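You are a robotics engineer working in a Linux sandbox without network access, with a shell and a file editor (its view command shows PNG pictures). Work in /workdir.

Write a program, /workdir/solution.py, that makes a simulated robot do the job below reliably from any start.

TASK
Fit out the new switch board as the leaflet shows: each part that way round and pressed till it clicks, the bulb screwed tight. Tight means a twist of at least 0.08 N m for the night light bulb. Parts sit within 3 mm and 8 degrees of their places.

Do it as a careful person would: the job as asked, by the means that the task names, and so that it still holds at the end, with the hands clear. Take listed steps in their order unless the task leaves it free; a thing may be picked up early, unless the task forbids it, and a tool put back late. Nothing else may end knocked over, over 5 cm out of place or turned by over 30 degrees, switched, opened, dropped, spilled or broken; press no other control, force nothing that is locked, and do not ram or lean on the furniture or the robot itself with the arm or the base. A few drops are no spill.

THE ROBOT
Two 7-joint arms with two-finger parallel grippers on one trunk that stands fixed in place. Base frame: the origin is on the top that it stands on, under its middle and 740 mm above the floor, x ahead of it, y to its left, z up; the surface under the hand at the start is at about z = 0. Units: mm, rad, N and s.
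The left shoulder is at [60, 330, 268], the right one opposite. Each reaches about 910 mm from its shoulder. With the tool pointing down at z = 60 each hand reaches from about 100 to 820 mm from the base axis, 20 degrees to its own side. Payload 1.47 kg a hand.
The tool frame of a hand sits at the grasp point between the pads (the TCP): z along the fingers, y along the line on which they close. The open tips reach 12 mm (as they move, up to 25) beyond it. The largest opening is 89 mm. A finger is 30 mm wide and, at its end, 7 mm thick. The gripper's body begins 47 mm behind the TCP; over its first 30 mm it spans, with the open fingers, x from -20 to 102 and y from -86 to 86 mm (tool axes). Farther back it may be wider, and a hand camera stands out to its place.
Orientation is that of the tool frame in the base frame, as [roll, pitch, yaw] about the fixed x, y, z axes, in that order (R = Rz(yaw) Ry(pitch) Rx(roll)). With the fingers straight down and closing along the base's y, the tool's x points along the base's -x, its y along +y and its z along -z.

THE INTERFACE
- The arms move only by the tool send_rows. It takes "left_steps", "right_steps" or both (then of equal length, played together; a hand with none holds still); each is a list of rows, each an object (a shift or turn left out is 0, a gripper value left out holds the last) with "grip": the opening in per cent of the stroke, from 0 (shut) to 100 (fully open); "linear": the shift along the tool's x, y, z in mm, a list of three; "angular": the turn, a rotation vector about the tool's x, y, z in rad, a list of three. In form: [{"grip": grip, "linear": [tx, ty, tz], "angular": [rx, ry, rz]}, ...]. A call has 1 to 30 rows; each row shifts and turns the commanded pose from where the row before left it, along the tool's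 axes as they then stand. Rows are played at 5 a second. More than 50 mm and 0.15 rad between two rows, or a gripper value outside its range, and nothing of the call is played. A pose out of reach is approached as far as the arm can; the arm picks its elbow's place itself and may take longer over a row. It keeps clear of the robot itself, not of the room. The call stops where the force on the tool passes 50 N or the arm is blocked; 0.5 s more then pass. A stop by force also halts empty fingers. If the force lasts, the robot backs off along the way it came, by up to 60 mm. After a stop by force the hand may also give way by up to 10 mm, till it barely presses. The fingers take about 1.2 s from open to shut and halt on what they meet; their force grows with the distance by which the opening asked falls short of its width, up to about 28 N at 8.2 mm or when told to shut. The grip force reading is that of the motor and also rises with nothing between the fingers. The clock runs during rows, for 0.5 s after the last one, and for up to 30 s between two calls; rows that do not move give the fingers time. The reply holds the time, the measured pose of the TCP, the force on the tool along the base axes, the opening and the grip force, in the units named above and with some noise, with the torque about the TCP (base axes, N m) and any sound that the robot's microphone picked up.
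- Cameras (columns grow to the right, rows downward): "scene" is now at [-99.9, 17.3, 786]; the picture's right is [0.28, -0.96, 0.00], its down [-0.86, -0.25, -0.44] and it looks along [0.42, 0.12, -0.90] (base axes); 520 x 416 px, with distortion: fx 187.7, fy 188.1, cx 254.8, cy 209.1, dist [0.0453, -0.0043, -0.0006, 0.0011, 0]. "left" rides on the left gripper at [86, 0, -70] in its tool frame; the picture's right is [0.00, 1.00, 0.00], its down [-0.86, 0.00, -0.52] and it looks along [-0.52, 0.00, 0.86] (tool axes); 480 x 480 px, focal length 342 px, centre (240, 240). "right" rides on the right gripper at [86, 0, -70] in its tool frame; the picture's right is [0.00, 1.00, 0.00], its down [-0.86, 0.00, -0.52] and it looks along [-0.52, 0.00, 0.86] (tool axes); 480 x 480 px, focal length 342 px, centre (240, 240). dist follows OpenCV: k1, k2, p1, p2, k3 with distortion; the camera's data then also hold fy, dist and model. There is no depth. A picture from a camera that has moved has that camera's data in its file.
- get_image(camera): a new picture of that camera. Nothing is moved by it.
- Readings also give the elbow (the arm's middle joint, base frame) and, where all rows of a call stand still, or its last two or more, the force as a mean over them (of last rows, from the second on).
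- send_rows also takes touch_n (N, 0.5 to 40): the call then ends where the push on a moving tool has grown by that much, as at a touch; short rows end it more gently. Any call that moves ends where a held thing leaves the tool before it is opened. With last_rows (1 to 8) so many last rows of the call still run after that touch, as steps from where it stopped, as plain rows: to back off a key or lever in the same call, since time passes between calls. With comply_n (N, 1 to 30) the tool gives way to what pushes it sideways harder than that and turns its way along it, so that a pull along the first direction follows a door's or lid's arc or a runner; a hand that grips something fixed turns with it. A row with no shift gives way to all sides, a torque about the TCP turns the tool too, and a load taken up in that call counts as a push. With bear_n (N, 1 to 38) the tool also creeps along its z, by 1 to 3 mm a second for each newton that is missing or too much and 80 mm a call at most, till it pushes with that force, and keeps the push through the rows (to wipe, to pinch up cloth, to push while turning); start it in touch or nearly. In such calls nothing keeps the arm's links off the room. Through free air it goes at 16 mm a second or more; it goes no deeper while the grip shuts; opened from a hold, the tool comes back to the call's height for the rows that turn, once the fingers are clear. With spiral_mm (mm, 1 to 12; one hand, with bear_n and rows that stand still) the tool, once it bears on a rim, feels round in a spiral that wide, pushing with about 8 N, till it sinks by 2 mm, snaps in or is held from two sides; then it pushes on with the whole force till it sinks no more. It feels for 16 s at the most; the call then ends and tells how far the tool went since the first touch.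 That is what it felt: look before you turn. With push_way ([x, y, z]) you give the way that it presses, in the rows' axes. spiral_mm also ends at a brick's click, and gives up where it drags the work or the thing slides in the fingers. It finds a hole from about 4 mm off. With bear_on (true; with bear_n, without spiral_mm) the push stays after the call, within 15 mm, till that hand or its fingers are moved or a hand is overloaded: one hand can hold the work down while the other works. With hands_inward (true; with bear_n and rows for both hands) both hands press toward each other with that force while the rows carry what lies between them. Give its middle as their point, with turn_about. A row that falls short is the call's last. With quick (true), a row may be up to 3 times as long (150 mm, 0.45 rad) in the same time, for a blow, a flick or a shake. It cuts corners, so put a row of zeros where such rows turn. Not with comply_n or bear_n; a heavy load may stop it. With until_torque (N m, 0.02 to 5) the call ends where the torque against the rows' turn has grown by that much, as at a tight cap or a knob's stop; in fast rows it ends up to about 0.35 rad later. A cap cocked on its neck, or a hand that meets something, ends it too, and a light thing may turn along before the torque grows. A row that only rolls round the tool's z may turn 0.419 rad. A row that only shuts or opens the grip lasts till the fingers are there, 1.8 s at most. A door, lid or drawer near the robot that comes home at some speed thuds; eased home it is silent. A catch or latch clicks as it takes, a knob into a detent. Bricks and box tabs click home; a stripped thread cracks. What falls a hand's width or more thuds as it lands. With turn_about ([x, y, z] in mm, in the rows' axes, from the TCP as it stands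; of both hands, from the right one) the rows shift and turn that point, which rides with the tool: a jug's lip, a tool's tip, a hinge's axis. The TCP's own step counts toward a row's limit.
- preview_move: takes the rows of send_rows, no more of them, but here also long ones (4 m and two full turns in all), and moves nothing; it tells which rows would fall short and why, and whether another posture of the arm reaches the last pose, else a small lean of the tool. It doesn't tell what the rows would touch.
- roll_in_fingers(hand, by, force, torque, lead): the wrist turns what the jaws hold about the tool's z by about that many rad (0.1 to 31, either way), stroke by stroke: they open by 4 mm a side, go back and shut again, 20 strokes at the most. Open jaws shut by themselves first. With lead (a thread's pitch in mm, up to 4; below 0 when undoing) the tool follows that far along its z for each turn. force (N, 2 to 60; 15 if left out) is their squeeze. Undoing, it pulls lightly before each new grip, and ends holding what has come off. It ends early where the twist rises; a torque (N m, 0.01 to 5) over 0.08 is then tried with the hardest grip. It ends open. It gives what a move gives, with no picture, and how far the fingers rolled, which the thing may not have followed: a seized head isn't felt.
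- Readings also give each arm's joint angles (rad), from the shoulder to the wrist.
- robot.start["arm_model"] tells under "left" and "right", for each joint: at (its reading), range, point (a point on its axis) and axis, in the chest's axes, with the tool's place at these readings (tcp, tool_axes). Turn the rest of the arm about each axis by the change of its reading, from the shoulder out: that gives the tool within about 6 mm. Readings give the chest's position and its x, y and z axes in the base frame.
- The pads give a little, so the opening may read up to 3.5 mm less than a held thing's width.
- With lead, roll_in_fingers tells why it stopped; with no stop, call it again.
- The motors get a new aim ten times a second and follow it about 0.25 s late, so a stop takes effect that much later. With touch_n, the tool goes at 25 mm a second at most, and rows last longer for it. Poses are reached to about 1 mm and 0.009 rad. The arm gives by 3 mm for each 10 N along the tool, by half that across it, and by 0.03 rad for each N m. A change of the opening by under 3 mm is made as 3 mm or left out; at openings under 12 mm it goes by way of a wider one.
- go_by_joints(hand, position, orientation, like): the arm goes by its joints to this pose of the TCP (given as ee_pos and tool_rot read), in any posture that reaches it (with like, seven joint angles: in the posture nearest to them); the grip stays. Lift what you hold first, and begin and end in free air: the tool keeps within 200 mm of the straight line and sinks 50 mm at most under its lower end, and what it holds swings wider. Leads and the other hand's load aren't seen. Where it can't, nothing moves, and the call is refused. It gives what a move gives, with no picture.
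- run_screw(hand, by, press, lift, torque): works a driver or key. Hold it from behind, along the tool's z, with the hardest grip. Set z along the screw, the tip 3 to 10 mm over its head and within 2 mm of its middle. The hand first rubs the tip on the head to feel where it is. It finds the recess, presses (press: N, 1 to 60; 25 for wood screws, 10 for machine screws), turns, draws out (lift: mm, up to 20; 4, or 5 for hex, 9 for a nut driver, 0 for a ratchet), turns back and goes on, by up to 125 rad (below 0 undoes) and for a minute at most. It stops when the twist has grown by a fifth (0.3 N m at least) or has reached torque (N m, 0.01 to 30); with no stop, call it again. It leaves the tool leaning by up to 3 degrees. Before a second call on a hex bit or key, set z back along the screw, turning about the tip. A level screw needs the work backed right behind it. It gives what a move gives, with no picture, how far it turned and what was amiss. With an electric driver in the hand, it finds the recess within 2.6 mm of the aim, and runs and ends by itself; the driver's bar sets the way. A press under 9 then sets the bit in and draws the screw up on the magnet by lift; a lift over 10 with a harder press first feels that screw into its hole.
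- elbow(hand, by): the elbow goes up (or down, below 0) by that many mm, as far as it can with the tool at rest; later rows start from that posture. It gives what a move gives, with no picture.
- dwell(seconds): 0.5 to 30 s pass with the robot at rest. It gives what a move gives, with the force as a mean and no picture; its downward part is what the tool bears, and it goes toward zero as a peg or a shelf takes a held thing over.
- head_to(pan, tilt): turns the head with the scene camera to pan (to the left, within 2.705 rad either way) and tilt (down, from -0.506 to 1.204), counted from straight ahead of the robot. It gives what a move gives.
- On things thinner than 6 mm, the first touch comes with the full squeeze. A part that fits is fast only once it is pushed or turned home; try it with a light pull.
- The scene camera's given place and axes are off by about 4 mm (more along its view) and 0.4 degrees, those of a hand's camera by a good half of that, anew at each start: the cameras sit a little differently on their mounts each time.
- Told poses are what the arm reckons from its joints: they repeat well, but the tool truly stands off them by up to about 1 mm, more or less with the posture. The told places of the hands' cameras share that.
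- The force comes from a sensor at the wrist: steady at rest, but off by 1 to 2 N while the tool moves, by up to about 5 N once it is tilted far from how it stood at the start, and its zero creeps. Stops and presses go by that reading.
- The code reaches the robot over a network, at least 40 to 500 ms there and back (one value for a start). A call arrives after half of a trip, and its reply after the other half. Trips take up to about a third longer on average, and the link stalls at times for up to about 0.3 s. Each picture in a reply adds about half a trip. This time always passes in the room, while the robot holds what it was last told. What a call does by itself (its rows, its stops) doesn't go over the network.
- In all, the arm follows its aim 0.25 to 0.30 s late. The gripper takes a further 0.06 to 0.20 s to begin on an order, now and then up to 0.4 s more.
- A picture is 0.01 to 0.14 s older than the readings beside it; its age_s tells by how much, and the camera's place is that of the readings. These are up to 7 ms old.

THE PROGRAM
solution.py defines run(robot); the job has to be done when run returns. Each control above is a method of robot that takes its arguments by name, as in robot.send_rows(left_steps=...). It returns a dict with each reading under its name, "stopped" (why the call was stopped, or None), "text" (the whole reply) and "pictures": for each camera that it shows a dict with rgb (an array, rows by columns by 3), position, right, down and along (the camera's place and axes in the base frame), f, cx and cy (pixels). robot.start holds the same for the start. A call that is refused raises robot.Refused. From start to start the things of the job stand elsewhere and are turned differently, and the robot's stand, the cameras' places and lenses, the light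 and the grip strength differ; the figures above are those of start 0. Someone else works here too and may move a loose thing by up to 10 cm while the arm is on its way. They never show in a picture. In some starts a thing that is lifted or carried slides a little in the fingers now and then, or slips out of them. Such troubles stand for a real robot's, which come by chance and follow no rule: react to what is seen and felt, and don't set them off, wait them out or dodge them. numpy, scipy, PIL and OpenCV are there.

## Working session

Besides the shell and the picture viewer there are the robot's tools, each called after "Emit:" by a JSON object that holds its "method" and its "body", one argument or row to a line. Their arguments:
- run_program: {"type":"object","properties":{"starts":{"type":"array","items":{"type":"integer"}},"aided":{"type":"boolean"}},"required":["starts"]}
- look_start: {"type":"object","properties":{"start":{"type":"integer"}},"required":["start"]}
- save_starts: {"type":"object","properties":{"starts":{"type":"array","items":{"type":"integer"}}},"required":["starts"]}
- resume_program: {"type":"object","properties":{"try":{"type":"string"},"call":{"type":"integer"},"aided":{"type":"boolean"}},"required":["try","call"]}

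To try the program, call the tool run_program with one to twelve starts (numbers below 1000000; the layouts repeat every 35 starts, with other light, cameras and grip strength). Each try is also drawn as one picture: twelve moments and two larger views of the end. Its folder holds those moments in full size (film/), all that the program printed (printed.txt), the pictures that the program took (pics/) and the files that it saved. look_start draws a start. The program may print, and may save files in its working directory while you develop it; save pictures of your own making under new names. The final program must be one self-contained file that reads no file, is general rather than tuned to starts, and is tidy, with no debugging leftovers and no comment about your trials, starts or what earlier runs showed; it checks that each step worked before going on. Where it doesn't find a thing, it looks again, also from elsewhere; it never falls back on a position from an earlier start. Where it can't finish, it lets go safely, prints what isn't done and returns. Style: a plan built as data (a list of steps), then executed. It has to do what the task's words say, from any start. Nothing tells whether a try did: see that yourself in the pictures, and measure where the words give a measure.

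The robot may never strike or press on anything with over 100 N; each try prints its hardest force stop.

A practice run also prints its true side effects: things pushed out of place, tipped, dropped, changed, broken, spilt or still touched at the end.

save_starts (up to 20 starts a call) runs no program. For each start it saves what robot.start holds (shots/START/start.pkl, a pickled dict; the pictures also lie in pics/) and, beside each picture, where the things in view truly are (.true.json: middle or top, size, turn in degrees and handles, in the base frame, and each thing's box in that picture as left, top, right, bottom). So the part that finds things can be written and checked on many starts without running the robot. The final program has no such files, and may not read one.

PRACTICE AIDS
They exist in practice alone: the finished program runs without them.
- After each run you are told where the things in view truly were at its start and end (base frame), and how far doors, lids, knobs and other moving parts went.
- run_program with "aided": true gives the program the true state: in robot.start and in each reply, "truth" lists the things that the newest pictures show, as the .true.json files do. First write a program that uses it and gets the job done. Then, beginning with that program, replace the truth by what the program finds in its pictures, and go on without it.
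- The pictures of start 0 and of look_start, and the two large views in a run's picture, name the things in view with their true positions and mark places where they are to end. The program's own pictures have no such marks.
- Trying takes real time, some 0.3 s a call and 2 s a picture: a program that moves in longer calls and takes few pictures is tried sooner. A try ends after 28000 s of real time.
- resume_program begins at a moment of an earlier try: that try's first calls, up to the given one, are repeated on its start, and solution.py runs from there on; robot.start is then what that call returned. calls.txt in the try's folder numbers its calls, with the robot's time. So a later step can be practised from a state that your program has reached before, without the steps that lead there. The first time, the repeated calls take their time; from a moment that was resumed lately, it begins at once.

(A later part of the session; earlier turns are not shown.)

```bash
cd /workdir && cat src/k_plan.py && cat dev/wrap.py
```

```text
# ---------------------------------------------------------------------------- the plan

ATTEMPTS = 7


@dataclass
class Step:
    what: str
    action: object
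    arguments: tuple = ()


# The leaflet's steps in its order; the places are those of the parts' own origins, in the board's frame.
FITTING = [
    Step("fit the circuit breaker", Fitter.fit, (BREAKER, (-88, BACK_ROW, POCKET_FLOOR))),
    Step("fit the left fuse carrier", Fitter.fit, (FUSE, (-33, BACK_ROW, 36))),
    Step("fit the right fuse carrier", Fitter.fit, (FUSE, (14, BACK_ROW, 36))),
    Step("fit the left switch module", Fitter.fit, (SWITCH, (-85, FRONT_ROW, POCKET_FLOOR))),
    Step("fit the right switch module", Fitter.fit, (SWITCH, (-43, FRONT_ROW, POCKET_FLOOR))),
    Step("fit the socket module", Fitter.fit, (SOCKET, (12, FRONT_ROW, POCKET_FLOOR))),
    Step("fit the fan speed module", Fitter.fit, (FAN, (78, FRONT_ROW, POCKET_FLOOR))),
    Step("fit the face frame", Fitter.fit, (FRAME, (0, FRONT_ROW, 22))),
    Step("fit the fan speed knob", Fitter.fit, (KNOB, (78, FRONT_ROW, 41))),
    Step("screw in the night light bulb", Fitter.screw_in, (BULB, (78, BACK_ROW, 26), 9.0)),
]
PLAN = [
    Step("find the board and the leaflet", Fitter.get_bearings),
    Step("find the parts", Fitter.survey),
    *FITTING,
    Step("check the board", Fitter.check),
]


def carry_out(fitter, step):
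    """Attempt a step until it works; tells whether it did."""
    for _ in range(ATTEMPTS):
        try:
            step.action(fitter, *step.arguments)
            return True
        except Trouble as trouble:
            print(f"{step.what}: {trouble}")
        try:
            fitter.back_off()
        except Trouble as trouble:
            print(f"backing off: {trouble}")
    return False


def run(robot):
    fitter = Fitter(robot)
    for number, step in enumerate(PLAN):
        if not carry_out(fitter, step):
            print("Not done:", "; ".join(step.what for step in PLAN[number:]))
            return
    print("The switch board is fitted out.")


# ======================================================================== development logging
import pickle, time, traceback
np.set_printoptions(precision=1, suppress=True, linewidth=200)
STATE = {'n': 0, 'pic': 0, 'log': [], 'f': None, 'cpu': time.process_time(), 'depth': 0}
LOGFILE = open('log.txt', 'w')
_print = print
def print(*a, **k):
    _print(*a, file=LOGFILE, flush=True)
    if not k and len(str(a)) < 400: _print(*a)
def brief(t):
    if t is None: return 'None'
    R = t.pose
    return '%s@%s up%s yaw%.0f m%.2f z%.1f' % (t.kind.name.replace(' ', '_'), t.middle, R[2, :3].round(2).tolist(), math.degrees(math.atan2(R[1, 1], R[0, 1])), t.match, t.zoom)
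def say(*a): print('  ' * STATE['depth'], *a, flush=True)
def dump(t): return None if t is None else (t.kind.name, t.pose.copy(), t.zoom, t.match, t.seat)
_call = Link.call
def call(self, control, **a):
    cpu = time.process_time() - STATE['cpu']
    try: r = _call(self, control, **a)
    except Trouble as e:
        say('REFUSED', str(e)[26:50], *([np.round(self.reading[a['hand'] + '_joint angles'], 2).tolist(), np.round(a['like'], 2).tolist()] if 'like' in a else [])); raise
    STATE['n'] += 1
    if r.get('time_s', 0) > STATE.get('t0', 0) + 700: raise TimeoutError
    f = STATE['f']
    if control == 'get_image':
        STATE['pic'] += 1
        say('#%d pic%d %s cpu%.0f' % (STATE['n'], STATE['pic'], a['camera'], cpu))
        if f: STATE['log'].append(dict(n=STATE['n'], pic=STATE['pic'], camera=a['camera'], truth=r.get('truth'),
            picture={k: v for k, v in r['pictures'][a['camera']].items() if k != 'rgb'},
            reading={k: v for k, v in self.reading.items() if k not in ('pictures', 'truth', 'text')}, things=[dump(t) for t in f.room.things], unknown=f.room.unknown,
            hands={h.side: dict(mounts=list(h.mounts), bench=h.bench_colour, hold=h.hold, parking=h.parking, load=f.room.things.index(h.load) if h.load in f.room.things else None) for h in f.hands}))
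    else:
        side = a.get('hand') or ('left' if 'left_steps' in a else 'right')
        rows = a.get(side + '_steps', [])
        o = {k: v for k, v in a.items() if not k.endswith('_steps') and k not in ('hand', 'like', 'orientation', 'position', 'push_way')}
        if rows and 'grip' in rows[0]: o['grip'] = round(rows[0]['grip'])
        say('#%d t%.0f' % (STATE['n'], r.get('time_s', -1)), side[0], control[:4], len(rows) or '', o or '', np.array(r[side + '_ee_pos']), 'F', np.array(r[side + '_force']), 'w', r[side + '_width'],
            ('HEARD ' + str(r['heard'])) if r.get('heard') else '', ('STOP ' + str(r['stopped'])[:70]) if r['stopped'] else '', 'cpu%.0f' % cpu if cpu > 1.5 else '')
        if control == 'roll_in_fingers' or 'spiral_mm' in a: say({k: v for k, v in r.items() if not k.startswith(('left', 'right', 'chest', 'head', 'time')) and k not in ('text', 'pictures', 'truth')})
    STATE['cpu'] = time.process_time()
    return r
Link.call = call
def show(v):
    if isinstance(v, Thing): return brief(v)
    if isinstance(v, Kind): return v.name
    if isinstance(v, Move): return 'Move %s cost%.1f w%.0f open%.0f/%.0f lean%.0f/%.0f' % (v.hand.side, v.cost, v.width, v.source.opening, v.target.opening, *[math.degrees(math.acos(min(1, -(e.pose @ v.grip)[2, 2]))) for e in (v.source, v.target)])
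    if isinstance(v, (float, np.floating)): return '%.2f' % v
    if isinstance(v, (int, bool, np.bool_, str)): return str(v)
    if isinstance(v, np.ndarray) and v.shape == (3,): return str(v)
    return ''
def traced(owner, name, after=None):
    old = owner[name] if isinstance(owner, dict) else getattr(owner, name)
    def new(*a, **k):
        if not after and name not in ('plan_move', 'line_up'): say('>' + name, *[s for s in map(show, a) if s][:1])
        STATE['depth'] += 1
        f = STATE['f']; before = (f.hand.hold, f.room.board and f.room.board.pose, list(f.room.things)) if f else None
        try: r = old(*a, **k)
        finally: STATE['depth'] -= 1
        extra = after(f, before, *a) if after else ''
        if show(r) or extra: say('<' + name, show(r), extra)
        return r
    if isinstance(owner, dict): owner[name] = new
    else: setattr(owner, name, new)
def twist(T): return '%s %sdeg' % (T[:3, 3], np.degrees(rotation_vector(T)))
traced(globals(), 'plan_move'); traced(globals(), 'find_board'); traced(globals(), 'find_leaflet')
for n in ('notice', 'review'): traced(globals(), n, lambda f, b, *a: ''.join('\n' + '  ' * STATE['depth'] + '     ' + s for s in ['- ' + brief(t) for t in b[2] if t not in f.room.things] + ['+ ' + brief(t) for t in f.room.things if t not in b[2]]))
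for n in ('inspect', 'sweep', 'look_at'): traced(Scout, n)
for n in ('pick', 'put_down', 'set_aside', 'press', 'back_off', 'line_up', 'height_over', 'shove'):
    if hasattr(Fitter, n): traced(Fitter, n)
traced(Fitter, 'confirm', lambda f, b, s, t: brief(t))
traced(Fitter, 'see_hold', lambda f, b, *a: twist(inverse(b[0]) @ f.hand.hold))
traced(Fitter, 'see_seat', lambda f, b, s, v, seat: twist(inverse(b[1] @ seat) @ f.room.board.pose @ seat))
_identify = identify
def identify(*a):
    g = _identify(*a); say('identify', *['%.0f %s' % (x.score, brief(x.thing)) for x in [g[0]] + [y for y in g if not alike(y.thing, g[0].thing)][:1]]); return g
_rate = refit
def refit(view, thing, *a):
    pose, rating = _rate(view, thing, *a)
    if traceback.extract_stack(limit=2)[0].name != 'review': say('refit', thing.kind.name, 'e%.2f c%.2f s%.2f' % (rating.edges, rating.colours, rating.shown))
    return pose, rating
_init = Fitter.__init__
def init(self, robot): _init(self, robot); STATE['f'] = self
Fitter.__init__ = init
_carry_out = carry_out
def carry_out(fitter, step):
    print('=====', step.what, flush=True); STATE['t0'] = fitter.link.reading['time_s']
    try:
        ok = _carry_out(fitter, step)
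        if not ok: STATE['fails'] = STATE.get('fails', 0) + 1; print('FAILED', step.what)
        return ok or (step in FITTING and STATE['fails'] < 2)
    finally: pickle.dump(STATE['log'], open('log.pkl', 'wb'))
_run = run
ATTEMPTS = 6
def run(robot):
    pickle.dump({k: v for k, v in robot.start.items() if k != 'pictures'}, open('start.pkl', 'wb'))
    try: _run(robot)
    except Exception as e: print(traceback.format_exc() + ' ' * 400); print(repr(e))
```

```bash
cd /workdir && cat src/j_fitter.py
```

```text
# ---------------------------------------------------------------------------- fitting the parts

HARDEST_PRESS = 38.0
MOST_TURN = math.radians(8)
BULB_TORQUE, BULB_LEAD, BULB_OPENING = 0.125, 3.0, 38.0
SNUG = (0.5, 0.2, 0.5, 0, 0.003, 0)         # how far a part may be off in the fingers, along the tool's axes
SLID = (3, 0.2, 3, 0, 0.03, 0)              # the same once it has slid
IN_SEAT = (0.5, 0.5, 2, 0.02, 0.02, 0.01)   # how far it may be off in its seat
STEADY = (2, 2, 1.5, 0.003, 0.003, 0.006)   # how far the board may be off


class Fitter(Scout):
    """Carries the parts to their seats and makes them fast."""

    def __init__(self, robot):
        super().__init__(robot)
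        self.move = None        # the move under way
        self.imprint = None     # how the load looked when it was gripped

    # ------------------------------------------------------------ picking up and putting down

    def confirm(self, thing):
        """From the hand that hovers over a thing, see that it still lies there, and just where."""
        view = self.hand.look()
        spread = (3, 3, 0.3, 0, 0, 0.1) if lies_flat(thing) else TUMBLED
        pose, rating = refit(view, thing, self.room, 6)
        if rating.shown < 0.3:
            return
        if rating.edges < 0.45 or math.dist(Thing(thing.kind, pose).middle, thing.middle) > 5:
            self.room.lose(thing)
            raise Trouble(f"the {thing.kind.name} is not where it was")
        thing.pose = refine([*self.close_views, view], thing.kind.shape, thing.pose, spread, self.room.others(thing))

    def take_hold(self, thing):
        """See how a thing sits in the fingers that have just closed on it."""
        hand, shape, others, tool = self.hand, thing.kind.shape, self.room.others(thing), self.hand.pose
        meant, seen = inverse(self.move.grip), inverse(tool) @ thing.pose
        middle = carry(meant, shape.middle)
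        offset = (carry(seen, shape.middle) - middle) * (1, 0, 1)
        pose = tool @ shift(*offset) @ about(middle, rotation_vector(seen @ self.move.grip) * Y) @ meant
        view = hand.look()
        thing.pose = refine([view], shape, across_sight(view, shape, pose, tool, 2.5, others), SNUG, others, frame=tool)
        say('took', twist(inverse(tool @ seen) @ thing.pose), rate(view, shape, thing.pose, others))
        hand.load, hand.hold, self.imprint = thing, inverse(tool) @ thing.pose, imprint(view, thing, others)

    def pick(self, thing, move):
        hand, self.move = self.use(move.hand), move
        hand.travel(move.source.hover)
        hand.set_opening(STROKE)
        self.confirm(thing)
        hand.set_opening(move.source.opening)
        grip = thing.pose @ move.grip
        if not (hand.glide(shift(z=HOVER - 10) @ grip) and hand.glide(grip, touch_n=TOUCH)):
            raise Trouble(f"the fingers met something on their way to the {thing.kind.name}")
        hand.set_opening(0)
        if not move.width - (10 if abs(move.grip[2, 1]) > 0.9 else 3.5) < hand.opening < move.width + 2.5:
            hand.set_opening(move.source.opening)
            raise Trouble(f"the fingers did not close squarely on the {thing.kind.name}")
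        self.take_hold(thing)
        if not hand.rise(15, touch_n=15):
            self.check_load()
            self.lower(move.source.opening)
            raise Trouble(f"the {thing.kind.name} does not come up")
        hand.rise(HOVER - 15)
        self.check_load()

    def check_load(self):
        hand = self.hand
        if hand.opening < min(self.move.width - 10, 0.6 * self.move.width):
            thing, hand.load = hand.load, None
            self.room.lose(thing)
            raise Trouble(f"the {thing.kind.name} has slipped out of the fingers")

    def let_go(self, opening):
        hand = self.hand
        hand.set_opening(opening)
        hand.load = None
        hand.rise(HOVER)

    def lower(self, opening):
        """Set the load down on whatever is under it."""
        self.hand.rise(-self.hand.load.bottom - 2, step=2, touch_n=4)
        self.let_go(opening)

    def put_down(self, end):
        """Set the load down at one end of the move."""
        hand = self.hand
        hand.travel(end.hover)
        self.check_load()
        self.see_hold(hand.look())
        hand.glide(shift(z=5) @ end.pose @ inverse(hand.hold), touch_n=TOUCH)
        hand.glide(shift(z=-1) @ end.pose @ inverse(hand.hold), step=1.2, touch_n=4)
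        self.let_go(end.opening)

    def set_aside(self, thing, seats=(), limit=math.inf):
        """Lay a thing aside, if possible where it can be gripped for one of these seats; tells whether it moved."""
        best = (limit, None)
        for move in itertools.islice(ways_aside(self.room, self.hands, thing), 16):
            onward = plan_move(self.room, self.hands, thing, move.target.pose, seats) if seats else move
            best = cheapest([best, (max(move.cost, onward.cost if onward else 100), move)])
            if best[0] < EASY:
                break
        move = best[1]
        if move:
            self.pick(thing, move)
            self.put_down(move.target)
            thing.pose = shift(z=-thing.bottom) @ thing.pose
        return bool(move)

    def shove(self, thing):
        """Push or drag a thing into the open with the shut fingers."""
        hand, hover, shove = plan_shove(self.room, self.hands, thing)
        stroke = (shove.last - shove.first)[:3, 3]
        self.use(hand).set_opening(0)
        hand.travel(hover)
        if shove.on_top:
            if hand.glide(shift(z=3) @ shove.first, touch_n=TOUCH):
                hand.bear(2)
                hand.bear(3, shift(*stroke) @ hand.aim, touch_n=10)
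        elif hand.glide(shove.first, touch_n=TOUCH):
            hand.glide(shove.last, step=3, touch_n=TOUCH)
            hand.glide(shift(*-0.1 * stroke) @ hand.aim)
        thing.pose = shift(*(hand.pose - shove.first)[:2, 3]) @ thing.pose
        hand.glide(hand.aim @ shift(z=-HOVER), touch_n=TOUCH)

    def make_room(self, thing, seats=()):
        """Get a thing out of an awkward place: lay it aside, or else a neighbour of it, or else push it away."""
        room = self.room
        if self.troubled(thing.middle) < 4 and self.set_aside(thing, seats):
            return
        for other in room.loose():
            if other is not thing and other in room.things and separation(other, thing) < 25:
                other = self.inspect(other)
                if other and self.set_aside(other):
                    return
        if thing in room.things:
            self.shove(thing)

    def fetch(self, kind, seat):
        """Pick up a part with a grip that will do for its seat, first moving it or others if need be."""
        room = self.room
        for moved in range(6):
            thing, seated = self.find(kind), Thing(kind, room.board.pose @ seat)
            in_the_way = [other for other in room.loose() if other is not thing and separation(other, seated) < 8]
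            if in_the_way:
                other = self.inspect(in_the_way[0])
                if other:
                    self.make_room(other)
                continue
            seats, move = twins(kind, seated.pose), None
            if self.troubled(thing.middle) < 2 and (kind is not KNOB or thing.pose[2, 2] > 0.9):
                move = plan_move(room, self.hands, thing, thing.pose, seats)
            if move is None:
                self.make_room(thing, seats)
            elif move.cost < EASY or moved or not self.set_aside(thing, seats, move.cost):
                self.pick(thing, move)
                return thing
        raise Trouble(f"the {kind.name} cannot be gripped so that it goes into its seat")

    # ------------------------------------------------------------ setting in

    def see_hold(self, view):
        """See whether the load has slid in the fingers, and where to."""
        def agreement(pose):
            distance, angle = gap(pose @ shift(*self.imprint.middle), thing.pose @ shift(*self.imprint.middle))
            return np.divide(*edges_found(view, self.imprint, pose)) - 0.003 * distance - 0.3 * angle

        hand, thing = self.hand, self.hand.load
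        tool = hand.pose
        if thing.kind is BULB:
            starts, spread = [across_sight(view, BULB.shape, thing.pose, tool, 12)], (2, 0.2, 2, 0, 0.003, 0)
        else:
            poses = [about(thing.middle, tool[:3, 1] * angle) @ thing.pose for angle in np.radians(range(-24, 25, 4))]
            found = scan([view], self.imprint, poses, disc(18, 1.5, tool[:3, 0], tool[:3, 2]), 1.5)
            starts, spread = [pose for _, pose in found], SLID
        slid = max((refine([view], self.imprint, pose, spread, frame=tool) for pose in starts), key=agreement)
        say('agree %.2f %.2f' % (agreement(thing.pose), agreement(slid)), twist(inverse(thing.pose) @ slid), len(self.imprint.edge))
        if agreement(slid) > agreement(thing.pose) + 0.08:
            thing.pose, hand.hold = slid, inverse(tool) @ slid

    def see_pointer(self, view):
        """See whether the knob has rolled in the fingers, and how far."""
        hand, knob = self.hand, self.hand.load
        roll = pointer_turn(view, knob.pose)
        if roll:
            knob.pose, hand.hold = knob.pose @ turn(Z * roll), hand.hold @ turn(Z * roll)
            self.imprint = imprint(view, knob, ())

    def stands_out(self, view, thing, most):
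        """By how much, up to most, a part is seen to stand out of its seat; None if it is not seen there."""
        shape, others = thing.kind.shape, self.room.others(thing)
        lifts = np.vstack([disc(1, 1) + Z * z for z in np.arange(-1, most + 1)])
        pose = refine([view], shape, scan([view], shape, [thing.pose], lifts, 1, others)[0][1], IN_SEAT, others)
        rating = rate(view, shape, pose, others)
        say('stands', rating, twist(inverse(thing.pose) @ pose))
        if rating.match < 0.35 or thing.kind is KNOB and abs(pointer_turn(view, pose)) > MOST_TURN:
            return None
        return pose[2, 3] - thing.pose[2, 3]

    def see_seat(self, view, seat):
        """Measure where the board is, most exactly at this seat."""
        room, board = self.room, self.room.board
        near = refine([view], BOARD.shape, board.pose, STEADY, room.others(board))
        far, rating = refit(view, board, room, 5, STEADY)
        _, pose = cheapest([(-0.55, board.pose), (-rate(view, BOARD.shape, near, room.others(board)).edges, near),
                            (0.05 - rating.edges, far)])
        room.set_board(levelled(pose, seat[:3, 3] + 15 * Z))

    def has_entered(self, seat):
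        """Whether the load, as it was last seen to sit in the fingers, stands straight and well down in its seat."""
        thing = self.hand.load
        off = inverse(self.room.board.pose @ seat) @ thing.pose
        say('entered', twist(off))
        return off[2, 3] < thing.kind.entry - 2.5 and off[2, 2] > 0.98

    def line_up(self, seat, height, within):
        """Bring the load to a height over its seat."""
        hand = self.hand
        goal = shift(z=height) @ self.room.board.pose @ seat
        for lift in (0, 0.6, 0, 0.6):
            if not hand.glide(shift(z=lift) @ goal @ inverse(hand.hold), touch_n=TOUCH):
                self.check_load()
                raise Trouble(f"the {hand.load.kind.name} met something over its seat")
            if math.dist(hand.load.pose[:2, 3], goal[:2, 3]) < within:
                break

    def push_in(self, seat):
        """From over its seat, push the load in as far as the grip allows; tells whether it has gone in."""
        hand, kind, clicks = self.hand, self.hand.load.kind, self.link.clicks
        for height in (kind.entry + 8, kind.entry + 2.5):
            self.check_load()
            view = hand.look()
            self.see_hold(view)
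            if kind is KNOB:
                self.see_pointer(view)
            self.see_seat(view, seat)
            self.line_up(seat, height, 0.25 * (height - kind.entry))
        for _ in range(2):
            hand.bear(min(8, kind.push), comply_n=3)
        if not self.has_entered(seat):
            if "it sank" in hand.bear(min(12, 2 * kind.push), spiral_mm=3) and kind is BULB:
                return True
        for force in (16, 24, 30):
            if force <= kind.push and self.link.clicks == clicks and self.has_entered(seat):
                hand.bear(force, comply_n=3)
        if self.link.clicks == clicks:
            self.check_load()
            self.see_hold(hand.look())
        return self.link.clicks > clicks or self.has_entered(seat)

    def seat(self, thing, seat):
        thing.seat, thing.pose = seat, self.room.board.pose @ seat

    def set_in(self, kind, seat):
        """Fetch a part, push it into its seat, and let go."""
        thing = self.fetch(kind, seat)
        hand, room, move = self.hand, self.room, self.move
        seat = min(twins(kind, seat), key=lambda twin: gap(room.board.pose @ twin, move.target.pose)[1])
        hand.travel(move.target.hover)
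        for _ in range(2):
            if self.push_in(seat):
                self.let_go(move.target.opening)
                self.seat(thing, seat)
                return thing
            hand.rise(30)
        raise Trouble(f"the {kind.name} does not go into its seat")

    def reach_down(self, point, lines, opening):
        """Hover, fingers down and closing along one of the lines, over a point; gives the tool's pose there."""
        options = []
        for hand, line in itertools.product(self.hands, lines):
            tool = axes(line, -Z, point)
            cost, posture = hand.reach([shift(z=HOVER) @ tool, tool], opening)
            if np.isfinite(cost):
                cost += crowding(self.room.gaps(carry_balls(tool, hand_balls(opening)[-20:])).min() - 5, 30)
                options.append((cost + 3 * (hand is not self.hand) + 0.2 * abs(posture[6]), hand, tool, posture))
        if not options:
            raise Trouble("no hand can reach the part from above")
        _, hand, tool, posture = cheapest(options)
        self.use(hand).travel(posture)
        return tool

    def hover_over(self, thing, point, lines, opening):
        """Hover over a point of a part that stands in its seat; gives the tool's pose at the point."""
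        lines = [thing.pose[:3, :3] @ line for line in lines]
        tool = self.reach_down(carry(thing.pose, point), lines, STROKE)
        self.hand.set_opening(STROKE)
        view = self.hand.look()
        self.see_seat(view, thing.seat)
        if self.stands_out(view, thing, thing.kind.entry) is None:
            self.room.lose(thing)
            raise Trouble(f"the {thing.kind.name} does not stand in its seat")
        self.hand.set_opening(opening)
        tool[:3, 3] = carry(thing.pose, point)
        return tool

    def press(self, thing):
        """Press on a part with the finger tips till it clicks; gives how far it still stands out of its seat."""
        point, line, opening = thing.kind.press
        tool = self.hover_over(thing, point + Z * tip_reach(opening), (line, -line), opening)
        hand, clicks = self.hand, self.link.clicks
        hand.glide(shift(z=thing.kind.entry + 8) @ tool)
        hand.glide(tool, touch_n=TOUCH)
        for force in (15, 24, 32, HARDEST_PRESS, HARDEST_PRESS):
            if self.link.clicks == clicks:
                hand.bear(force, comply_n=3)
        height = hand.pose[2, 3] - tool[2, 3]
        hand.rise(HOVER)
        return height

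    def fit(self, kind, place):
        """Set a part in its seat and press it till it clicks."""
        clicks = self.link.clicks
        thing = self.set_in(kind, shift(*place))
        if self.link.clicks == clicks and abs(self.press(thing)) > (2.0 if self.link.clicks == clicks else 3.5):
            thing.seat = None
            raise Trouble(f"the {kind.name} did not click home")

    def screw_in(self, kind, place, depth):
        """Stand the bulb in its holder and turn it, down by the depth of its thread, till it is tight."""
        thing = self.set_in(kind, shift(*place) @ shift(z=depth))
        lines = [heading(angle) for angle in np.radians(np.arange(0, 360, 45))]
        for _ in range(3):
            tool = self.hover_over(thing, 50 * Z, lines, BULB_OPENING)
            tight = self.hand.glide(tool, touch_n=TOUCH) and any(self.roll(12.0) for _ in range(3))
            self.let_go(BULB_OPENING)
            self.hand.set_opening(STROKE)
            self.seat(thing, shift(*place))
            height = self.stands_out(self.hand.look(), thing, depth + 2)
            if height is None:
                break
            if tight and height < 3:
                return
            self.seat(thing, shift(*place) @ shift(z=height))
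        self.room.lose(thing)
        raise Trouble(f"the {kind.name} does not come tight")

    def roll(self, angle):
        """Turn the bulb between the fingers; tells whether it has come tight."""
        hand = self.hand
        reply = hand.act("roll_in_fingers", hand=hand.side, by=angle, torque=BULB_TORQUE, lead=BULB_LEAD)
        hand.aim = hand.pose
        return "torque asked for" in reply["text"]

    # ------------------------------------------------------------ ending

    def check(self):
        """See from above, with the hands well clear, that every part sits in its seat."""
        room, eyes = self.room, []
        doubtful = room.seated()
        while doubtful and len(eyes) < 3:
            view = self.look_at(room.board.middle, BOARD_LOOK, eyes)
            eyes.append(view.eye)
            self.see_seat(view, UPRIGHT)
            doubtful = [thing for thing in doubtful if self.stands_out(view, thing, 2) is None]
        if doubtful:
            raise Trouble("not seen in its seat: " + ", ".join(thing.kind.name for thing in doubtful))

    def back_off(self):
        """After a trouble: lift the hand clear and put back what it holds."""
        hand = self.hand
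        self.bad_places.append(self.move.source.pose[:3, 3] if hand.load else hand.pose[:3, 3])
        if hand.pose[2, 3] < 110:
            hand.rise(HOVER)
        try:
            if hand.load:
                self.check_load()
                self.put_down(self.move.source)
        finally:
            if hand.load:
                self.lower(self.move.source.opening)


def across_sight(view, shape, pose, tool, reach, others=()):
    """The best pose for a gripped shape that may have slid so far across the line of sight."""
    way = unit(np.cross(tool[:3, 1], carry(pose, shape.middle) - view.eye))
    return scan([view], shape, [pose], np.outer(np.arange(-reach, reach + 0.1, 0.5), way), 0.5, others)[0][1]


def pointer_turn(view, pose):
    """By what angle the knob's pointer is seen to be turned from where this pose has it."""
    poses = [pose @ turn(Z * angle) for angle in np.radians(np.arange(-45, 46, 3))]
    near = scan([view], POINTER, poses, disc(0.6, 0.3), 0.5)[0][1]
    fine = adjust([view], POINTER, lambda x, view: (near @ nudge(x), view.pose), (0.4, 0.4, 0, 0, 0, 0.2), (2, 2, 1.5))
    before, after = (np.divide(*edges_found(view, POINTER, at)) for at in (pose, near @ nudge(fine)))
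    return rotation_vector(inverse(pose) @ near)[2] + fine[5] if after > before + 0.25 else 0.0


def separation(a, b):
    """How near a's edges come to b, or to the way down to it."""
    points = carry(inverse(b.pose) @ a.pose, a.kind.shape.edge)
    return min(b.kind.shape.distance(points - b.pose[2, :3] * height).min() for height in (0, 25, 50))
```

```bash
cd /workdir && cat src/a_head.py src/f_hand.py
```

```text
"""Fit out the switch board as its leaflet shows.

The job is the list PLAN at the end of this file. Things are found by fitting models of their
shapes to the pictures of the hand cameras; grips and arm postures are chosen against a model of
the room; every part is pressed home by feel and then checked by eye.

Lengths are in mm, angles in rad, forces in N. A pose is a 4 x 4 matrix.
"""
import functools
import itertools
import math
from dataclasses import dataclass

import cv2
import numpy as np
from scipy import ndimage
from scipy.spatial import ConvexHull
from scipy.spatial.transform import Rotation


# ---------------------------------------------------------------------------- poses

X, Y, Z = np.eye(3)
CHANCE = np.random.default_rng()


class Trouble(Exception):
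    """A step did not come out as it should."""


def unit(v):
    v = np.asarray(v, float)
    return v / np.maximum(np.linalg.norm(v, axis=-1, keepdims=True), 1e-9)


def shift(x=0.0, y=0.0, z=0.0):
    T = np.eye(4)
    T[:3, 3] = x, y, z
    return T


def turn(vector):
    T = np.eye(4)
    T[:3, :3] = cv2.Rodrigues(np.asarray(vector, float))[0]
    return T


def axes(y, z, origin=(0, 0, 0)):
    """The pose with this z axis whose y axis is nearest to the given one."""
    z = unit(z)
    y = unit(y - z * np.dot(y, z))
    T = shift(*origin)
    T[:3, :3] = np.column_stack([np.cross(y, z), y, z])
    return T


def inverse(T):
    out = np.eye(4)
    out[:3, :3] = T[:3, :3].T
    out[:3, 3] = -T[:3, 3] @ T[:3, :3]
    return out


def carry(T, points):
    return np.asarray(points, float) @ T[:3, :3].T + T[:3, 3]


def nudge(twist):
    """The pose of a shift and a rotation vector, six numbers in all."""
    return shift(*twist[:3]) @ turn(twist[3:6])


def about(point, vector):
    """A turn about a point."""
    return shift(*point) @ turn(vector) @ shift(*-np.asarray(point))


def levelled(T, point):
    """The pose without its tilt; the given point of its own frame stays where it is."""
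    return shift(*carry(T, point)) @ turn(Z * math.atan2(T[1, 0], T[0, 0])) @ shift(*-np.asarray(point))


def rotation_vector(T):
    return Rotation.from_matrix(T[..., :3, :3]).as_rotvec()


def gap(A, B):
    """Distance and angle between two poses."""
    cosine = (np.sum(A[:3, :3] * B[:3, :3]) - 1) / 2
    return float(np.linalg.norm(A[:3, 3] - B[:3, 3])), math.acos(np.clip(cosine, -1, 1))


def cheapest(options):
    """Of tuples that begin with a cost, the one that costs least."""
    return min(options, key=lambda option: option[0])


def heading(angle):
    return np.array([math.cos(angle), math.sin(angle), 0.0])


# ---------------------------------------------------------------------------- moving a hand

TOUCH = 6.0                                             # a push that ends a move through free air
ROW_SHIFT, ROW_TURN, MOST_ROWS = 30.0, 0.12, 30
JOINT_SWEEP = np.array([22, 22, 14, 16, 9, 10, 4])      # checks for room along a rad of each joint


def rows_between(start, goal, step=ROW_SHIFT):
    """Rows that take the tool straight from one pose to another."""
    way = inverse(start) @ goal
    spin = rotation_vector(way)
    count = math.ceil(max(np.linalg.norm(way[:3, 3]) / step, np.linalg.norm(spin) / ROW_TURN))
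    count = min(max(count, 1), MOST_ROWS - 3)
    return [{"linear": (way[:3, 3] @ turn(spin * k / count)[:3, :3] / count).tolist(),
             "angular": (spin / count).tolist()} for k in range(count)]


class Link:
    """The robot's controls and its latest readings."""

    def __init__(self, robot):
        self.robot = robot
        self.reading = robot.start
        self.clicks = 0

    def call(self, control, **arguments):
        try:
            reply = getattr(self.robot, control)(**arguments)
        except self.robot.Refused as refusal:
            raise Trouble(f"{control} was refused: {refusal}") from None
        if "left_ee_pos" in reply:
            self.reading = reply
        self.clicks += any(sound in str(reply.get("heard")) for sound in ("snap", "click"))
        return reply

    def picture(self, camera):
        return self.call("get_image", camera=camera)["pictures"][camera]


class Hand:
    def __init__(self, link, room, side):
        self.link, self.room, self.side = link, room, side
        start = link.robot.start
        chest = axes(np.array(start["chest axes"][1]), start["chest axes"][2], start["chest position"])
        self.arm = Arm(start["arm_model"][side], chest)
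        self.other = None
        self.parking = self.posture     # where it waits while the other hand works
        self.mounts = []            # measurements of how the camera sits off its told place
        self.bench_colour = None    # as this camera shows it
        self.load = None            # the thing in the fingers
        self.hold = None            # its pose in the tool's frame
        self.aim = self.pose        # the pose that the tool was last told to take
        self.dead_ends = []         # postures to or from which no way was found

    def read(self, name):
        return np.array(self.link.reading[f"{self.side}_{name}"], float)

    @property
    def pose(self):
        T = shift(*self.read("ee_pos"))
        T[:3, :3] = Rotation.from_euler("xyz", self.read("tool_rot")).as_matrix()
        return T

    @property
    def posture(self):
        return self.read("joint angles")

    @property
    def opening(self):
        return float(np.clip(self.read("width"), 0, STROKE))

    def balls(self, posture=None):
        posture = self.posture if posture is None else posture
        return np.vstack([self.arm.balls(posture), carry_balls(self.arm.tool(posture), hand_balls(self.opening))])

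    def clearance(self, postures, opening, other_posture):
        """For each posture, the least gap between the arm, with its load, and anything else."""
        own = hand_balls(opening)
        if self.load:
            edge = carry(self.hold, self.load.kind.shape.edge[::6])
            own = np.vstack([own, np.column_stack([edge, np.zeros(len(edge))])])
        hand, arm, link = carry_balls(self.arm.tool(postures), own), self.arm.balls(postures), self.arm.link
        outer, other = hand[:, own[:, 3] != PAD_THICKNESS / 2], self.other.balls(other_posture)[None]
        return np.minimum.reduce([
            self.room.gaps(np.concatenate([hand, arm[:, link > 1]], 1), [self.load]).min(1),
            (hand[..., 2] - hand[..., 3]).min(1) - self.room.unknown,
            ball_gaps(outer, other).min(1) - 25,
            ball_gaps(arm[:, link > 1], other).min(1) - 15,
            ball_gaps(outer, arm[:, link < 4]).min(1) - 10,
            2 * (ball_gaps(arm[:, link == 5], arm[:, link < 3]).min(1) - 16),
            ball_gaps(hand[:, own[:, 2] > -120], arm[:, (link == 4) | (link == 5)]).min(1)])

    def act(self, control, **arguments):
        reply = self.link.call(control, **arguments)
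        if self.load:
            self.load.pose = self.pose @ self.hold
        return reply

    def send(self, rows, **options):
        return self.act("send_rows", **{f"{self.side}_steps": rows}, **options)

    def glide(self, goal, step=ROW_SHIFT, **options):
        """Move the tool straight toward a pose; tells whether it got there."""
        reply = self.send(rows_between(self.aim, goal, step), **options)
        distance, angle = gap(self.pose, goal)
        arrived = not reply["stopped"] and distance < 3 and angle < 0.03
        self.aim = goal if arrived else self.pose
        return arrived

    def bear(self, force, toward=None, **options):
        """Push straight down with this force, on the spot or on the way to a pose; gives the robot's report."""
        rows = [{}] * 6 + ([] if toward is None else rows_between(self.aim, toward, 2))
        reply = self.send(rows, bear_n=force, push_way=(-Z @ self.pose[:3, :3]).tolist(), **options)
        self.aim = self.pose
        return reply["text"]

    def rise(self, height, **options):
        return self.glide(shift(z=height) @ self.aim, **options)

    def set_opening(self, opening):
        if abs(opening - self.opening) > 1:
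            self.send([{"grip": float(np.clip(100 * opening / STROKE, 0, 100))}])

    def passable(self, start, goal, margin, ceiling):
        """Whether the joints may turn evenly from one posture to the other; margin(postures) is the room needed."""
        postures = np.linspace(start, goal, 3 + int(abs(goal - start) @ JOINT_SWEEP))
        places = self.arm.tool(postures)[:, :3, 3]
        line = np.linspace(places[0], places[-1], len(places))
        if self.load and self.room.inset(places).min() < min(40, self.room.inset(self.pose[:3, 3]) - 20):
            return False
        return (np.linalg.norm(places - line, axis=1).max() < 170
                and line[:, 2].min() - 40 < places[:, 2].min() and places[:, 2].max() < ceiling
                and (self.clearance(postures, self.opening, self.other.posture) > margin(postures)).all())

    def shortened(self, stops, margin, ceiling=math.inf):
        """As few of the stops as lead from the first to the last; None if they do not."""
        way, at = [], 0
        while at < len(stops) - 1:
            at = next((k for k in range(len(stops) - 1, at, -1)
                       if self.passable(stops[at], stops[k], margin, ceiling)), None)
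            if at is None:
                return None
            way.append(stops[at])
        return way

    def plain_route(self, goal, margin):
        """Postures that lead to the goal, up and over, with the tool as low as may be; or None."""
        line = np.linspace(self.posture, goal, 7)
        natural = self.arm.tool(line)
        straight = np.linspace(natural[0, :3, 3], natural[-1, :3, 3], len(line))
        outward = unit((natural[:, :3, 3] - self.arm.shoulder) * (1, 1, 0))
        tracks = (straight, natural[:, :3, 3], *(self.arm.shoulder + radius * outward for radius in (400, 260)))
        for rise, places in itertools.product((0, 35, 80, 150, 250), tracks):
            wanted = natural.copy()
            wanted[:, :2, 3], wanted[:, 2, 3] = places[:, :2], straight[:, 2] + rise
            raised = shift(z=rise) @ natural[[0, -1]]
            stops = self.arm.solve(np.array([raised[0], *wanted, raised[1]]), line[[0, *range(7), -1]], 10)[0]
            way = self.shortened([line[0], *stops, goal], margin, wanted[:, 2, 3].max() + 60)
            if way:
                return way
        return None

    def winding_route(self, goal, margin):
        """Postures that lead to the goal, found by growing a random tree of ways from either end; or None."""
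        def extend(tree, aim):
            way = min(tree, key=lambda way: abs(way[-1] - aim) @ JOINT_SWEEP)
            stop = way[-1] + (aim - way[-1]) * min(1, 12 / (abs(aim - way[-1]) @ JOINT_SWEEP + 1e-9))
            if not self.passable(way[-1], stop, margin, math.inf):
                return None
            tree.append(way + [stop])
            return tree[-1]

        trees = [[self.posture]], [[goal]]
        for side in (0, 1) * 400:
            between = self.posture + CHANCE.random() * (goal - self.posture)
            aim = np.clip(CHANCE.normal(between, 0.6), self.arm.low + 0.1, self.arm.high - 0.1)
            other = way = extend(trees[side], aim)
            while other:
                other = extend(trees[1 - side], way[-1])
                if other and np.allclose(other[-1], way[-1]):
                    return self.shortened((way + other[-2::-1])[::1 - 2 * side], margin)
        return None

    def route(self, goal, searches):
        """Postures that lead to the goal with as much room as can be had, though less near its ends; or None."""
        def margin(wanted, postures):
            progress = abs(postures[:, None] - ends) @ JOINT_SWEEP
            return np.minimum(wanted, (at_ends + wanted * progress / 10).min(1))

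        ends = np.array([self.posture, goal])
        at_ends = self.clearance(ends, self.opening, self.other.posture) - 3
        for search, wanted in searches:
            way = search(goal, functools.partial(margin, wanted))
            if way:
                return way
        return None

    def turn_joints(self, goal):
        """Turn the joints evenly to a posture; tells whether the robot would do it."""
        pose = self.arm.tool(goal)
        try:
            reply = self.act("go_by_joints", hand=self.side, position=pose[:3, 3].tolist(), like=goal.tolist(),
                             orientation=Rotation.from_matrix(pose[:3, :3]).as_euler("xyz").tolist())
        except Trouble:
            return False
        self.aim = self.pose if reply["stopped"] else pose
        if reply["stopped"]:
            raise Trouble(f"the {self.side} arm was stopped: {reply['stopped']}")
        return True

    def hop(self, goal):
        """Go to a posture, in stages if the robot will not do it in one; tells whether it got there."""
        for _ in range(8):
            start = self.posture
            if self.turn_joints(goal) or gap(self.pose, self.arm.tool(goal)) @ np.array([1, 100]) < 4:
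                return True
            if not any(self.turn_joints(start + share * (goal - start)) for share in (0.5, 0.7, 0.3, 0.15)):
                share = min(1, 0.3 / abs(goal - start).max())
                self.glide(self.arm.tool(start + share * (goal - start)))
            if abs(self.posture - start).max() < 0.01:
                break
        return False

    def travel(self, goal):
        """Go to a posture by a clear way, and by another if the robot will not take that one."""
        if abs(goal - self.posture).max() < 0.02:
            return
        plain = [(self.plain_route, 22), (self.plain_route, 10)]
        winding = [(self.winding_route, 10), (self.winding_route, 3)]
        for searches in (plain + winding, winding, winding):
            way = self.route(goal, searches)
            if way and all(map(self.hop, way)):
                return
            if not (way or self.load):
                break
        self.dead_ends += [goal, self.posture] if self.load else [goal, goal]
        raise Trouble(f"there is no clear way for the {self.side} arm")

    def choose_parking(self):
        """Find the folded posture, within a free swing, that is farthest from where the other arm will work."""
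        bearings = np.arange(-2.4, 2.5, 0.15)
        now = abs(bearings - self.arm.bearing(self.pose[:3, 3])).argmin()
        work = np.linspace(self.other.arm.shoulder, self.room.board.middle, 6)[:, :2]
        options = []
        for lean, bend in ((-0.7, 2.2), (-0.35, 1.9)):
            postures = np.array([(bearing, lean, 0, bend, 0, np.pi - lean - bend, 0) for bearing in bearings])
            balls = np.array([self.balls(posture)[np.count_nonzero(self.arm.link < 3):] for posture in postures])
            gaps = self.room.gaps(balls).min(1)
            swing = np.array([gaps[min(k, now):max(k, now) + 1].min() for k in range(len(gaps))])
            cost = crowding(self.clearance(postures, STROKE, self.other.posture), 40) + 50 * (swing < min(gaps[now], 20))
            cost -= np.linalg.norm(balls[:, :, None, :2] - work, axis=-1).min((1, 2)) / 50
            options += zip(cost + 0.3 * abs(bearings - bearings[now]), postures)
        self.parking = cheapest(options)[1]

    def reach(self, poses, opening=STROKE, coming_from=None):
        """The cost and the best posture for the first pose, from which the tool can glide to the others."""
        if any(np.linalg.norm(pose[:3, 3] - self.arm.shoulder) > REACH for pose in poses):
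            return math.inf, None
        first, cost = self.arm.postures(poses[0])
        if not len(first):
            return math.inf, None
        first, cost = first[:10], cost[:10] + sum(self.likeness(first[:10], end) for end in self.dead_ends)
        cost = cost + 0.12 * abs(first - (self.posture if coming_from is None else coming_from)).sum(1)
        cost += crowding(self.clearance(first, opening, self.other.parking) - 8, 25)
        for pose in poses[1:]:
            postures, reached = self.arm.solve(pose, first)
            links = self.arm.balls(postures)[:, self.arm.link > 1]
            cost += np.where(reached, self.arm.strain(postures), math.inf) / (len(poses) - 1)
            cost += crowding(self.room.gaps(links).min(1) - 8, 40)
        return cost.min(), first[cost.argmin()]

    def likeness(self, postures, failed):
        """The cost of postures for being like one that has failed, in their joints or in the tool's place."""
        apart = np.linalg.norm((self.arm.tool(postures) - self.arm.tool(failed))[:, :3, 3], axis=1)
        return 4 * (abs(postures - failed).max(1) < 0.7) + 2 * (apart < 50)

    def awkwardness(self, places):
        """How badly the places suit this arm for being far from it or close to it."""
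        distance = np.linalg.norm((np.asarray(places) - self.arm.shoulder)[..., :2], axis=-1)
        return (np.maximum(distance - 550, 0) / 130) ** 2 + (np.maximum(260 - distance, 0) / 80) ** 2

    def look(self):
        """A new picture from this hand's camera."""
        return self.view_of(self.link.picture(self.side))

    def measure_mount(self, picture):
        """See from the open fingers how the camera truly sits on the hand."""
        view, outline = View(picture, CAMERA), finger_outline(self.opening)
        shifts = np.vstack([disc(9, 1) + Z * z for z in range(-9, 10)])
        seen = refine([view], outline, scan([view], outline, [UPRIGHT], shifts, 1)[0][1], [3] * 3 + [0.004] * 3)
        mount = inverse(seen @ CAMERA) @ CAMERA
        self.mounts.append([*mount[:3, 3], *rotation_vector(mount)])

    def view_of(self, picture):
        if len(self.mounts) < 7 and self.opening > STROKE - 1:
            self.measure_mount(picture)
        view = View(picture, self.pose @ CAMERA @ nudge(np.median(self.mounts or [np.zeros(6)], 0)))
        view.screens = [Thing(fingers(self.opening), self.pose)]
        view.block_out(np.vstack([self.arm.balls(self.posture)[self.arm.link < 5], self.other.balls()]))
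        self.bench_colour = self.room.judge_colours(view, self.bench_colour)
        return view


def crowding(clearance, ample):
    """The cost of a clearance: none when it is ample, without bounds when there is none."""
    return np.where(clearance > 0, 4 * np.maximum(1 - clearance / ample, 0) ** 2, math.inf)
```

```bash
cd /workdir && cp -r src dev/src_023 && sed -i "/^ *say(/d" src/j_fitter.py && awk 'length>120{print FILENAME":"FNR": "length}' src/*.py; cat src/i_scout.py
```

```text
src/f_hand.py:250: 121
src/g_grips.py:43: 123
src/g_grips.py:112: 122
src/h_seeing.py:22: 123
# ---------------------------------------------------------------------------- looking round

CLOSE_LOOK, BOARD_LOOK, WIDE_LOOK = 185.0, 330.0, 440.0     # distances of the camera
SLANTS = {0.43: 0.0, 0.15: 0.5, 0.75: 1.0}                  # angles of the line of sight, and what they cost


def viewpoint(target, distance, azimuth, slant):
    """The pose of the tool from which its camera has the target a little above the picture's middle."""
    sight = heading(azimuth) * math.sin(slant) - Z * math.cos(slant)
    return axes(heading(azimuth), sight, target - distance * sight) @ turn(-0.11 * X) @ inverse(CAMERA)


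class Scout:
    """Moves the cameras about and keeps the picture of the room up to date."""

    def __init__(self, robot):
        self.link, self.room = Link(robot), Room()
        left, right = (Hand(self.link, self.room, side) for side in ("left", "right"))
        left.other, right.other = right, left
        self.hand = left            # the hand at work
        self.close_views = []       # the latest close looks at a part
        self.bad_places = []        # where an attempt has failed

    @property
    def hands(self):
        return self.hand, self.hand.other

    def use(self, hand):
        """Make room for a hand by parking the other."""
        hand.other.travel(hand.other.parking)
        self.hand = hand
        return hand

    def best_viewpoint(self, hand, target, distance, shunned):
        """The cost of a look at the target and the posture for it, away from the shunned places of the eye."""
        options, best = [], (math.inf, None)
        for azimuth, (slant, cost) in itertools.product(np.radians(np.arange(0, 360, 45)), SLANTS.items()):
            tool = viewpoint(target, distance, azimuth, slant)
            eye = carry(tool, CAMERA[:3, 3])
            sight = np.linspace(target, eye, 12)[2:-2]
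            cost += sum(8 * max(1 - math.dist(unit(eye - target), unit(other - target)) / 0.7, 0) for other in shunned)
            cost += 8 * (self.room.space(sight, self.room.loose()).min() < 8)
            options.append((cost, tool, np.column_stack([sight, np.full(len(sight), 25)])))
        for cost, tool, sight in sorted(options, key=lambda option: option[0]):
            if cost + 0.5 < best[0]:
                effort, posture = hand.reach([tool])
                if np.isfinite(effort):
                    arms = np.vstack([hand.arm.balls(posture)[hand.arm.link < 5], hand.other.balls(hand.other.parking)])
                    cost += effort + 8 * (ball_gaps(sight, arms).min() < 0)
                    best = cheapest([best, (cost, posture)])
        return best

    def look_at(self, target, distance, shunned=(), hands=None):
        """Take a picture of a place with the hand that is best suited."""
        best = (math.inf, None, None)
        for farther, hand in itertools.product((1.0, 1.4), hands or self.hands):
            cost = 5 * (farther - 1) + 3 * (hand is not self.hand) + hand.awkwardness(self.room.board.middle)
            if cost + 0.5 < best[0]:
                effort, posture = self.best_viewpoint(hand, target, distance * farther, shunned)
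                best = cheapest([best, (cost + effort, hand, posture)])
        if best[1] is None:
            raise Trouble("no camera can be brought over the place")
        hand = self.use(best[1])
        hand.travel(best[2])
        hand.set_opening(STROKE)
        return hand.look()

    def scene_view(self):
        picture = self.link.picture("scene")
        view = View(picture, told_camera(picture))
        view.block_out(np.vstack([hand.balls() for hand in self.hands]))
        self.room.judge_colours(view)
        return view

    def glimpse_board(self):
        """Find roughly where the board is, turning the head and the hands if need be; gives the hands' views."""
        room = self.room
        views = [self.scene_view()] + [hand.look() for hand in self.hands]
        for hand in self.hands:
            hand.rise(max(room.unknown + 70 - hand.pose[2, 3], 0))
        for swing in (0, 0.7, -1.4, 0.7):
            if swing:
                self.turn_cameras(swing)
                views = [self.scene_view()]
            views += [hand.look() for hand in self.hands]
            board = find_board(views, room)
            if board and board.match > 0.25:
                room.set_board(board.pose)
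                return views[-2:]
        raise Trouble("the board is not in sight")

    def turn_cameras(self, angle):
        for hand in self.hands:
            hand.glide(about(carry(hand.aim, 40 * X), Z * angle) @ hand.aim, touch_n=TOUCH)
        if "head pan, tilt" in self.link.reading:
            pan, tilt = self.link.reading["head pan, tilt"]
            self.link.call("head_to", pan=float(np.clip(pan + angle, -2.7, 2.7)), tilt=tilt)

    def get_bearings(self):
        """Find the board and the leaflet, keeping the hands above anything that may stand on the bench."""
        room = self.room
        views, board = self.glimpse_board(), room.board
        for hand in self.hands:
            hand.choose_parking()
        self.use(min(self.hands, key=lambda hand: hand.awkwardness(board.middle)
                     + math.dist(hand.arm.shoulder, board.middle) / 500))
        view = self.look_at(carry(board.pose, (0, 40, 20)), WIDE_LOOK + 30)
        board = find_board([view], room)
        if board is None or board.match < 0.5:
            raise Trouble("the board is not where it seemed to be")
        room.set_board(board.pose)
        views = [view, *views, self.scene_view()]
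        leaflet = find_leaflet(views, room)
        if leaflet.match < 0.15:
            raise Trouble("the leaflet is not in sight")
        leaflet.pose = refine(views[:-1], LEAFLET.shape, leaflet.pose, FLAT, room.things)
        room.things.append(leaflet)
        room.unknown = 80.0
        notice(view, room)

    def sweep(self, around, enough):
        """Look over the bench, from a place outward, until enough has been found."""
        room = self.room
        spots = room.spots()
        spots = spots[room.space(spots, room.others(*room.loose([LEAFLET]))) > 10]
        wanted = np.exp(-np.sum((spots - around) ** 2, 1) / 380 ** 2)
        nearness = np.exp(-np.sum((spots[:, None] - spots) ** 2, -1) / 130 ** 2)
        eyes = []
        for _ in range(10):
            if enough():
                return
            k = (nearness @ wanted * wanted ** 0.2).argmax()
            wanted *= 1 - 0.8 * nearness[k]
            try:
                view = self.look_at(spots[k], WIDE_LOOK, [eye for eye in eyes if math.dist(eye, spots[k]) < 520])
            except Trouble:
                continue
            review(view, room)
            notice(view, room)
            eyes.append(view.eye)
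            seen = [view.shows(spots + offset, room.loose([LEAFLET])) for offset in (25 * X, -25 * X, 25 * Y, -25 * Y)]
            wanted[np.all(seen, 0) & (np.linalg.norm(spots - view.eye, axis=1) < 620)] *= 0.03

    def survey(self):
        """Find where the parts lie."""
        room = self.room
        self.sweep(room.board.middle, lambda: not room.missing([thing for thing in room.loose() if thing.zoom < 0.4]))
        room.unknown = 0.0

    def inspect(self, thing):
        """Look closely at what seems to be this thing, from more sides while it is in doubt; gives what it is."""
        room, hands = self.room, self.hands
        views = self.close_views = []
        from_behind = [thing.middle + 100 * Z - 30 * thing.pose[:3, 2]] * int(thing.pose[2, 2] < 0.7)
        try:
            while len(views) < 4:
                distance = max(CLOSE_LOOK, 2.3 * thing.kind.shape.radius)
                views.append(self.look_at(thing.middle, distance, [view.eye for view in views] or from_behind, hands))
                hands = [self.hand]
                review(views[-1], room, [thing])
                room.forget(thing)
                if is_gone(views[-1], thing, room):
                    room.lose(thing)
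                    notice(views[-1], room)
                    return None
                best, *others = identify(views, thing, room)
                thing = best.thing
                room.things.append(thing)
                rival = next((guess.score for guess in others if not alike(guess.thing, thing)), 0)
                plain = lies_flat(thing) and not self.troubled(thing.middle)
                sure = thing.match > 0.7 - 0.05 * len(views) and best.score > 1.08 * rival
                if sure and (plain or len(views) > 1) or thing.match < 0.2 + 0.07 * len(views):
                    break
        except Trouble:
            if not views:
                thing.match = 0.0
        if thing.match < 0.45:
            room.forget(thing)
            room.mirages.append(thing.middle)
            return None
        notice(views[-1], room)
        return thing

    def troubled(self, place):
        """How many attempts have failed near a place."""
        return sum(math.dist(place[:2], other[:2]) < 60 for other in self.bad_places)

    def find(self, kind):
        """A loose part of this kind, seen from close by."""
        room = self.room
        if room.lost_at is not None and room.loose([kind]):
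            self.sweep(room.lost_at, lambda: kind not in room.missing())
        for _ in range(6):
            if not room.loose([kind]):
                self.sweep(room.board.middle if room.lost_at is None else room.lost_at, lambda: room.loose([kind]))
            if room.loose([kind]):
                thing = max(room.loose([kind]), key=lambda thing: thing.match - self.troubled(thing.middle))
            else:
                thing = min(room.loose(), key=lambda thing: thing.zoom * thing.match, default=None)
            thing = thing and self.inspect(thing)
            if thing and thing.kind is kind:
                room.lost_at = None
                return thing
        raise Trouble(f"the {kind.name} is nowhere to be seen")
```

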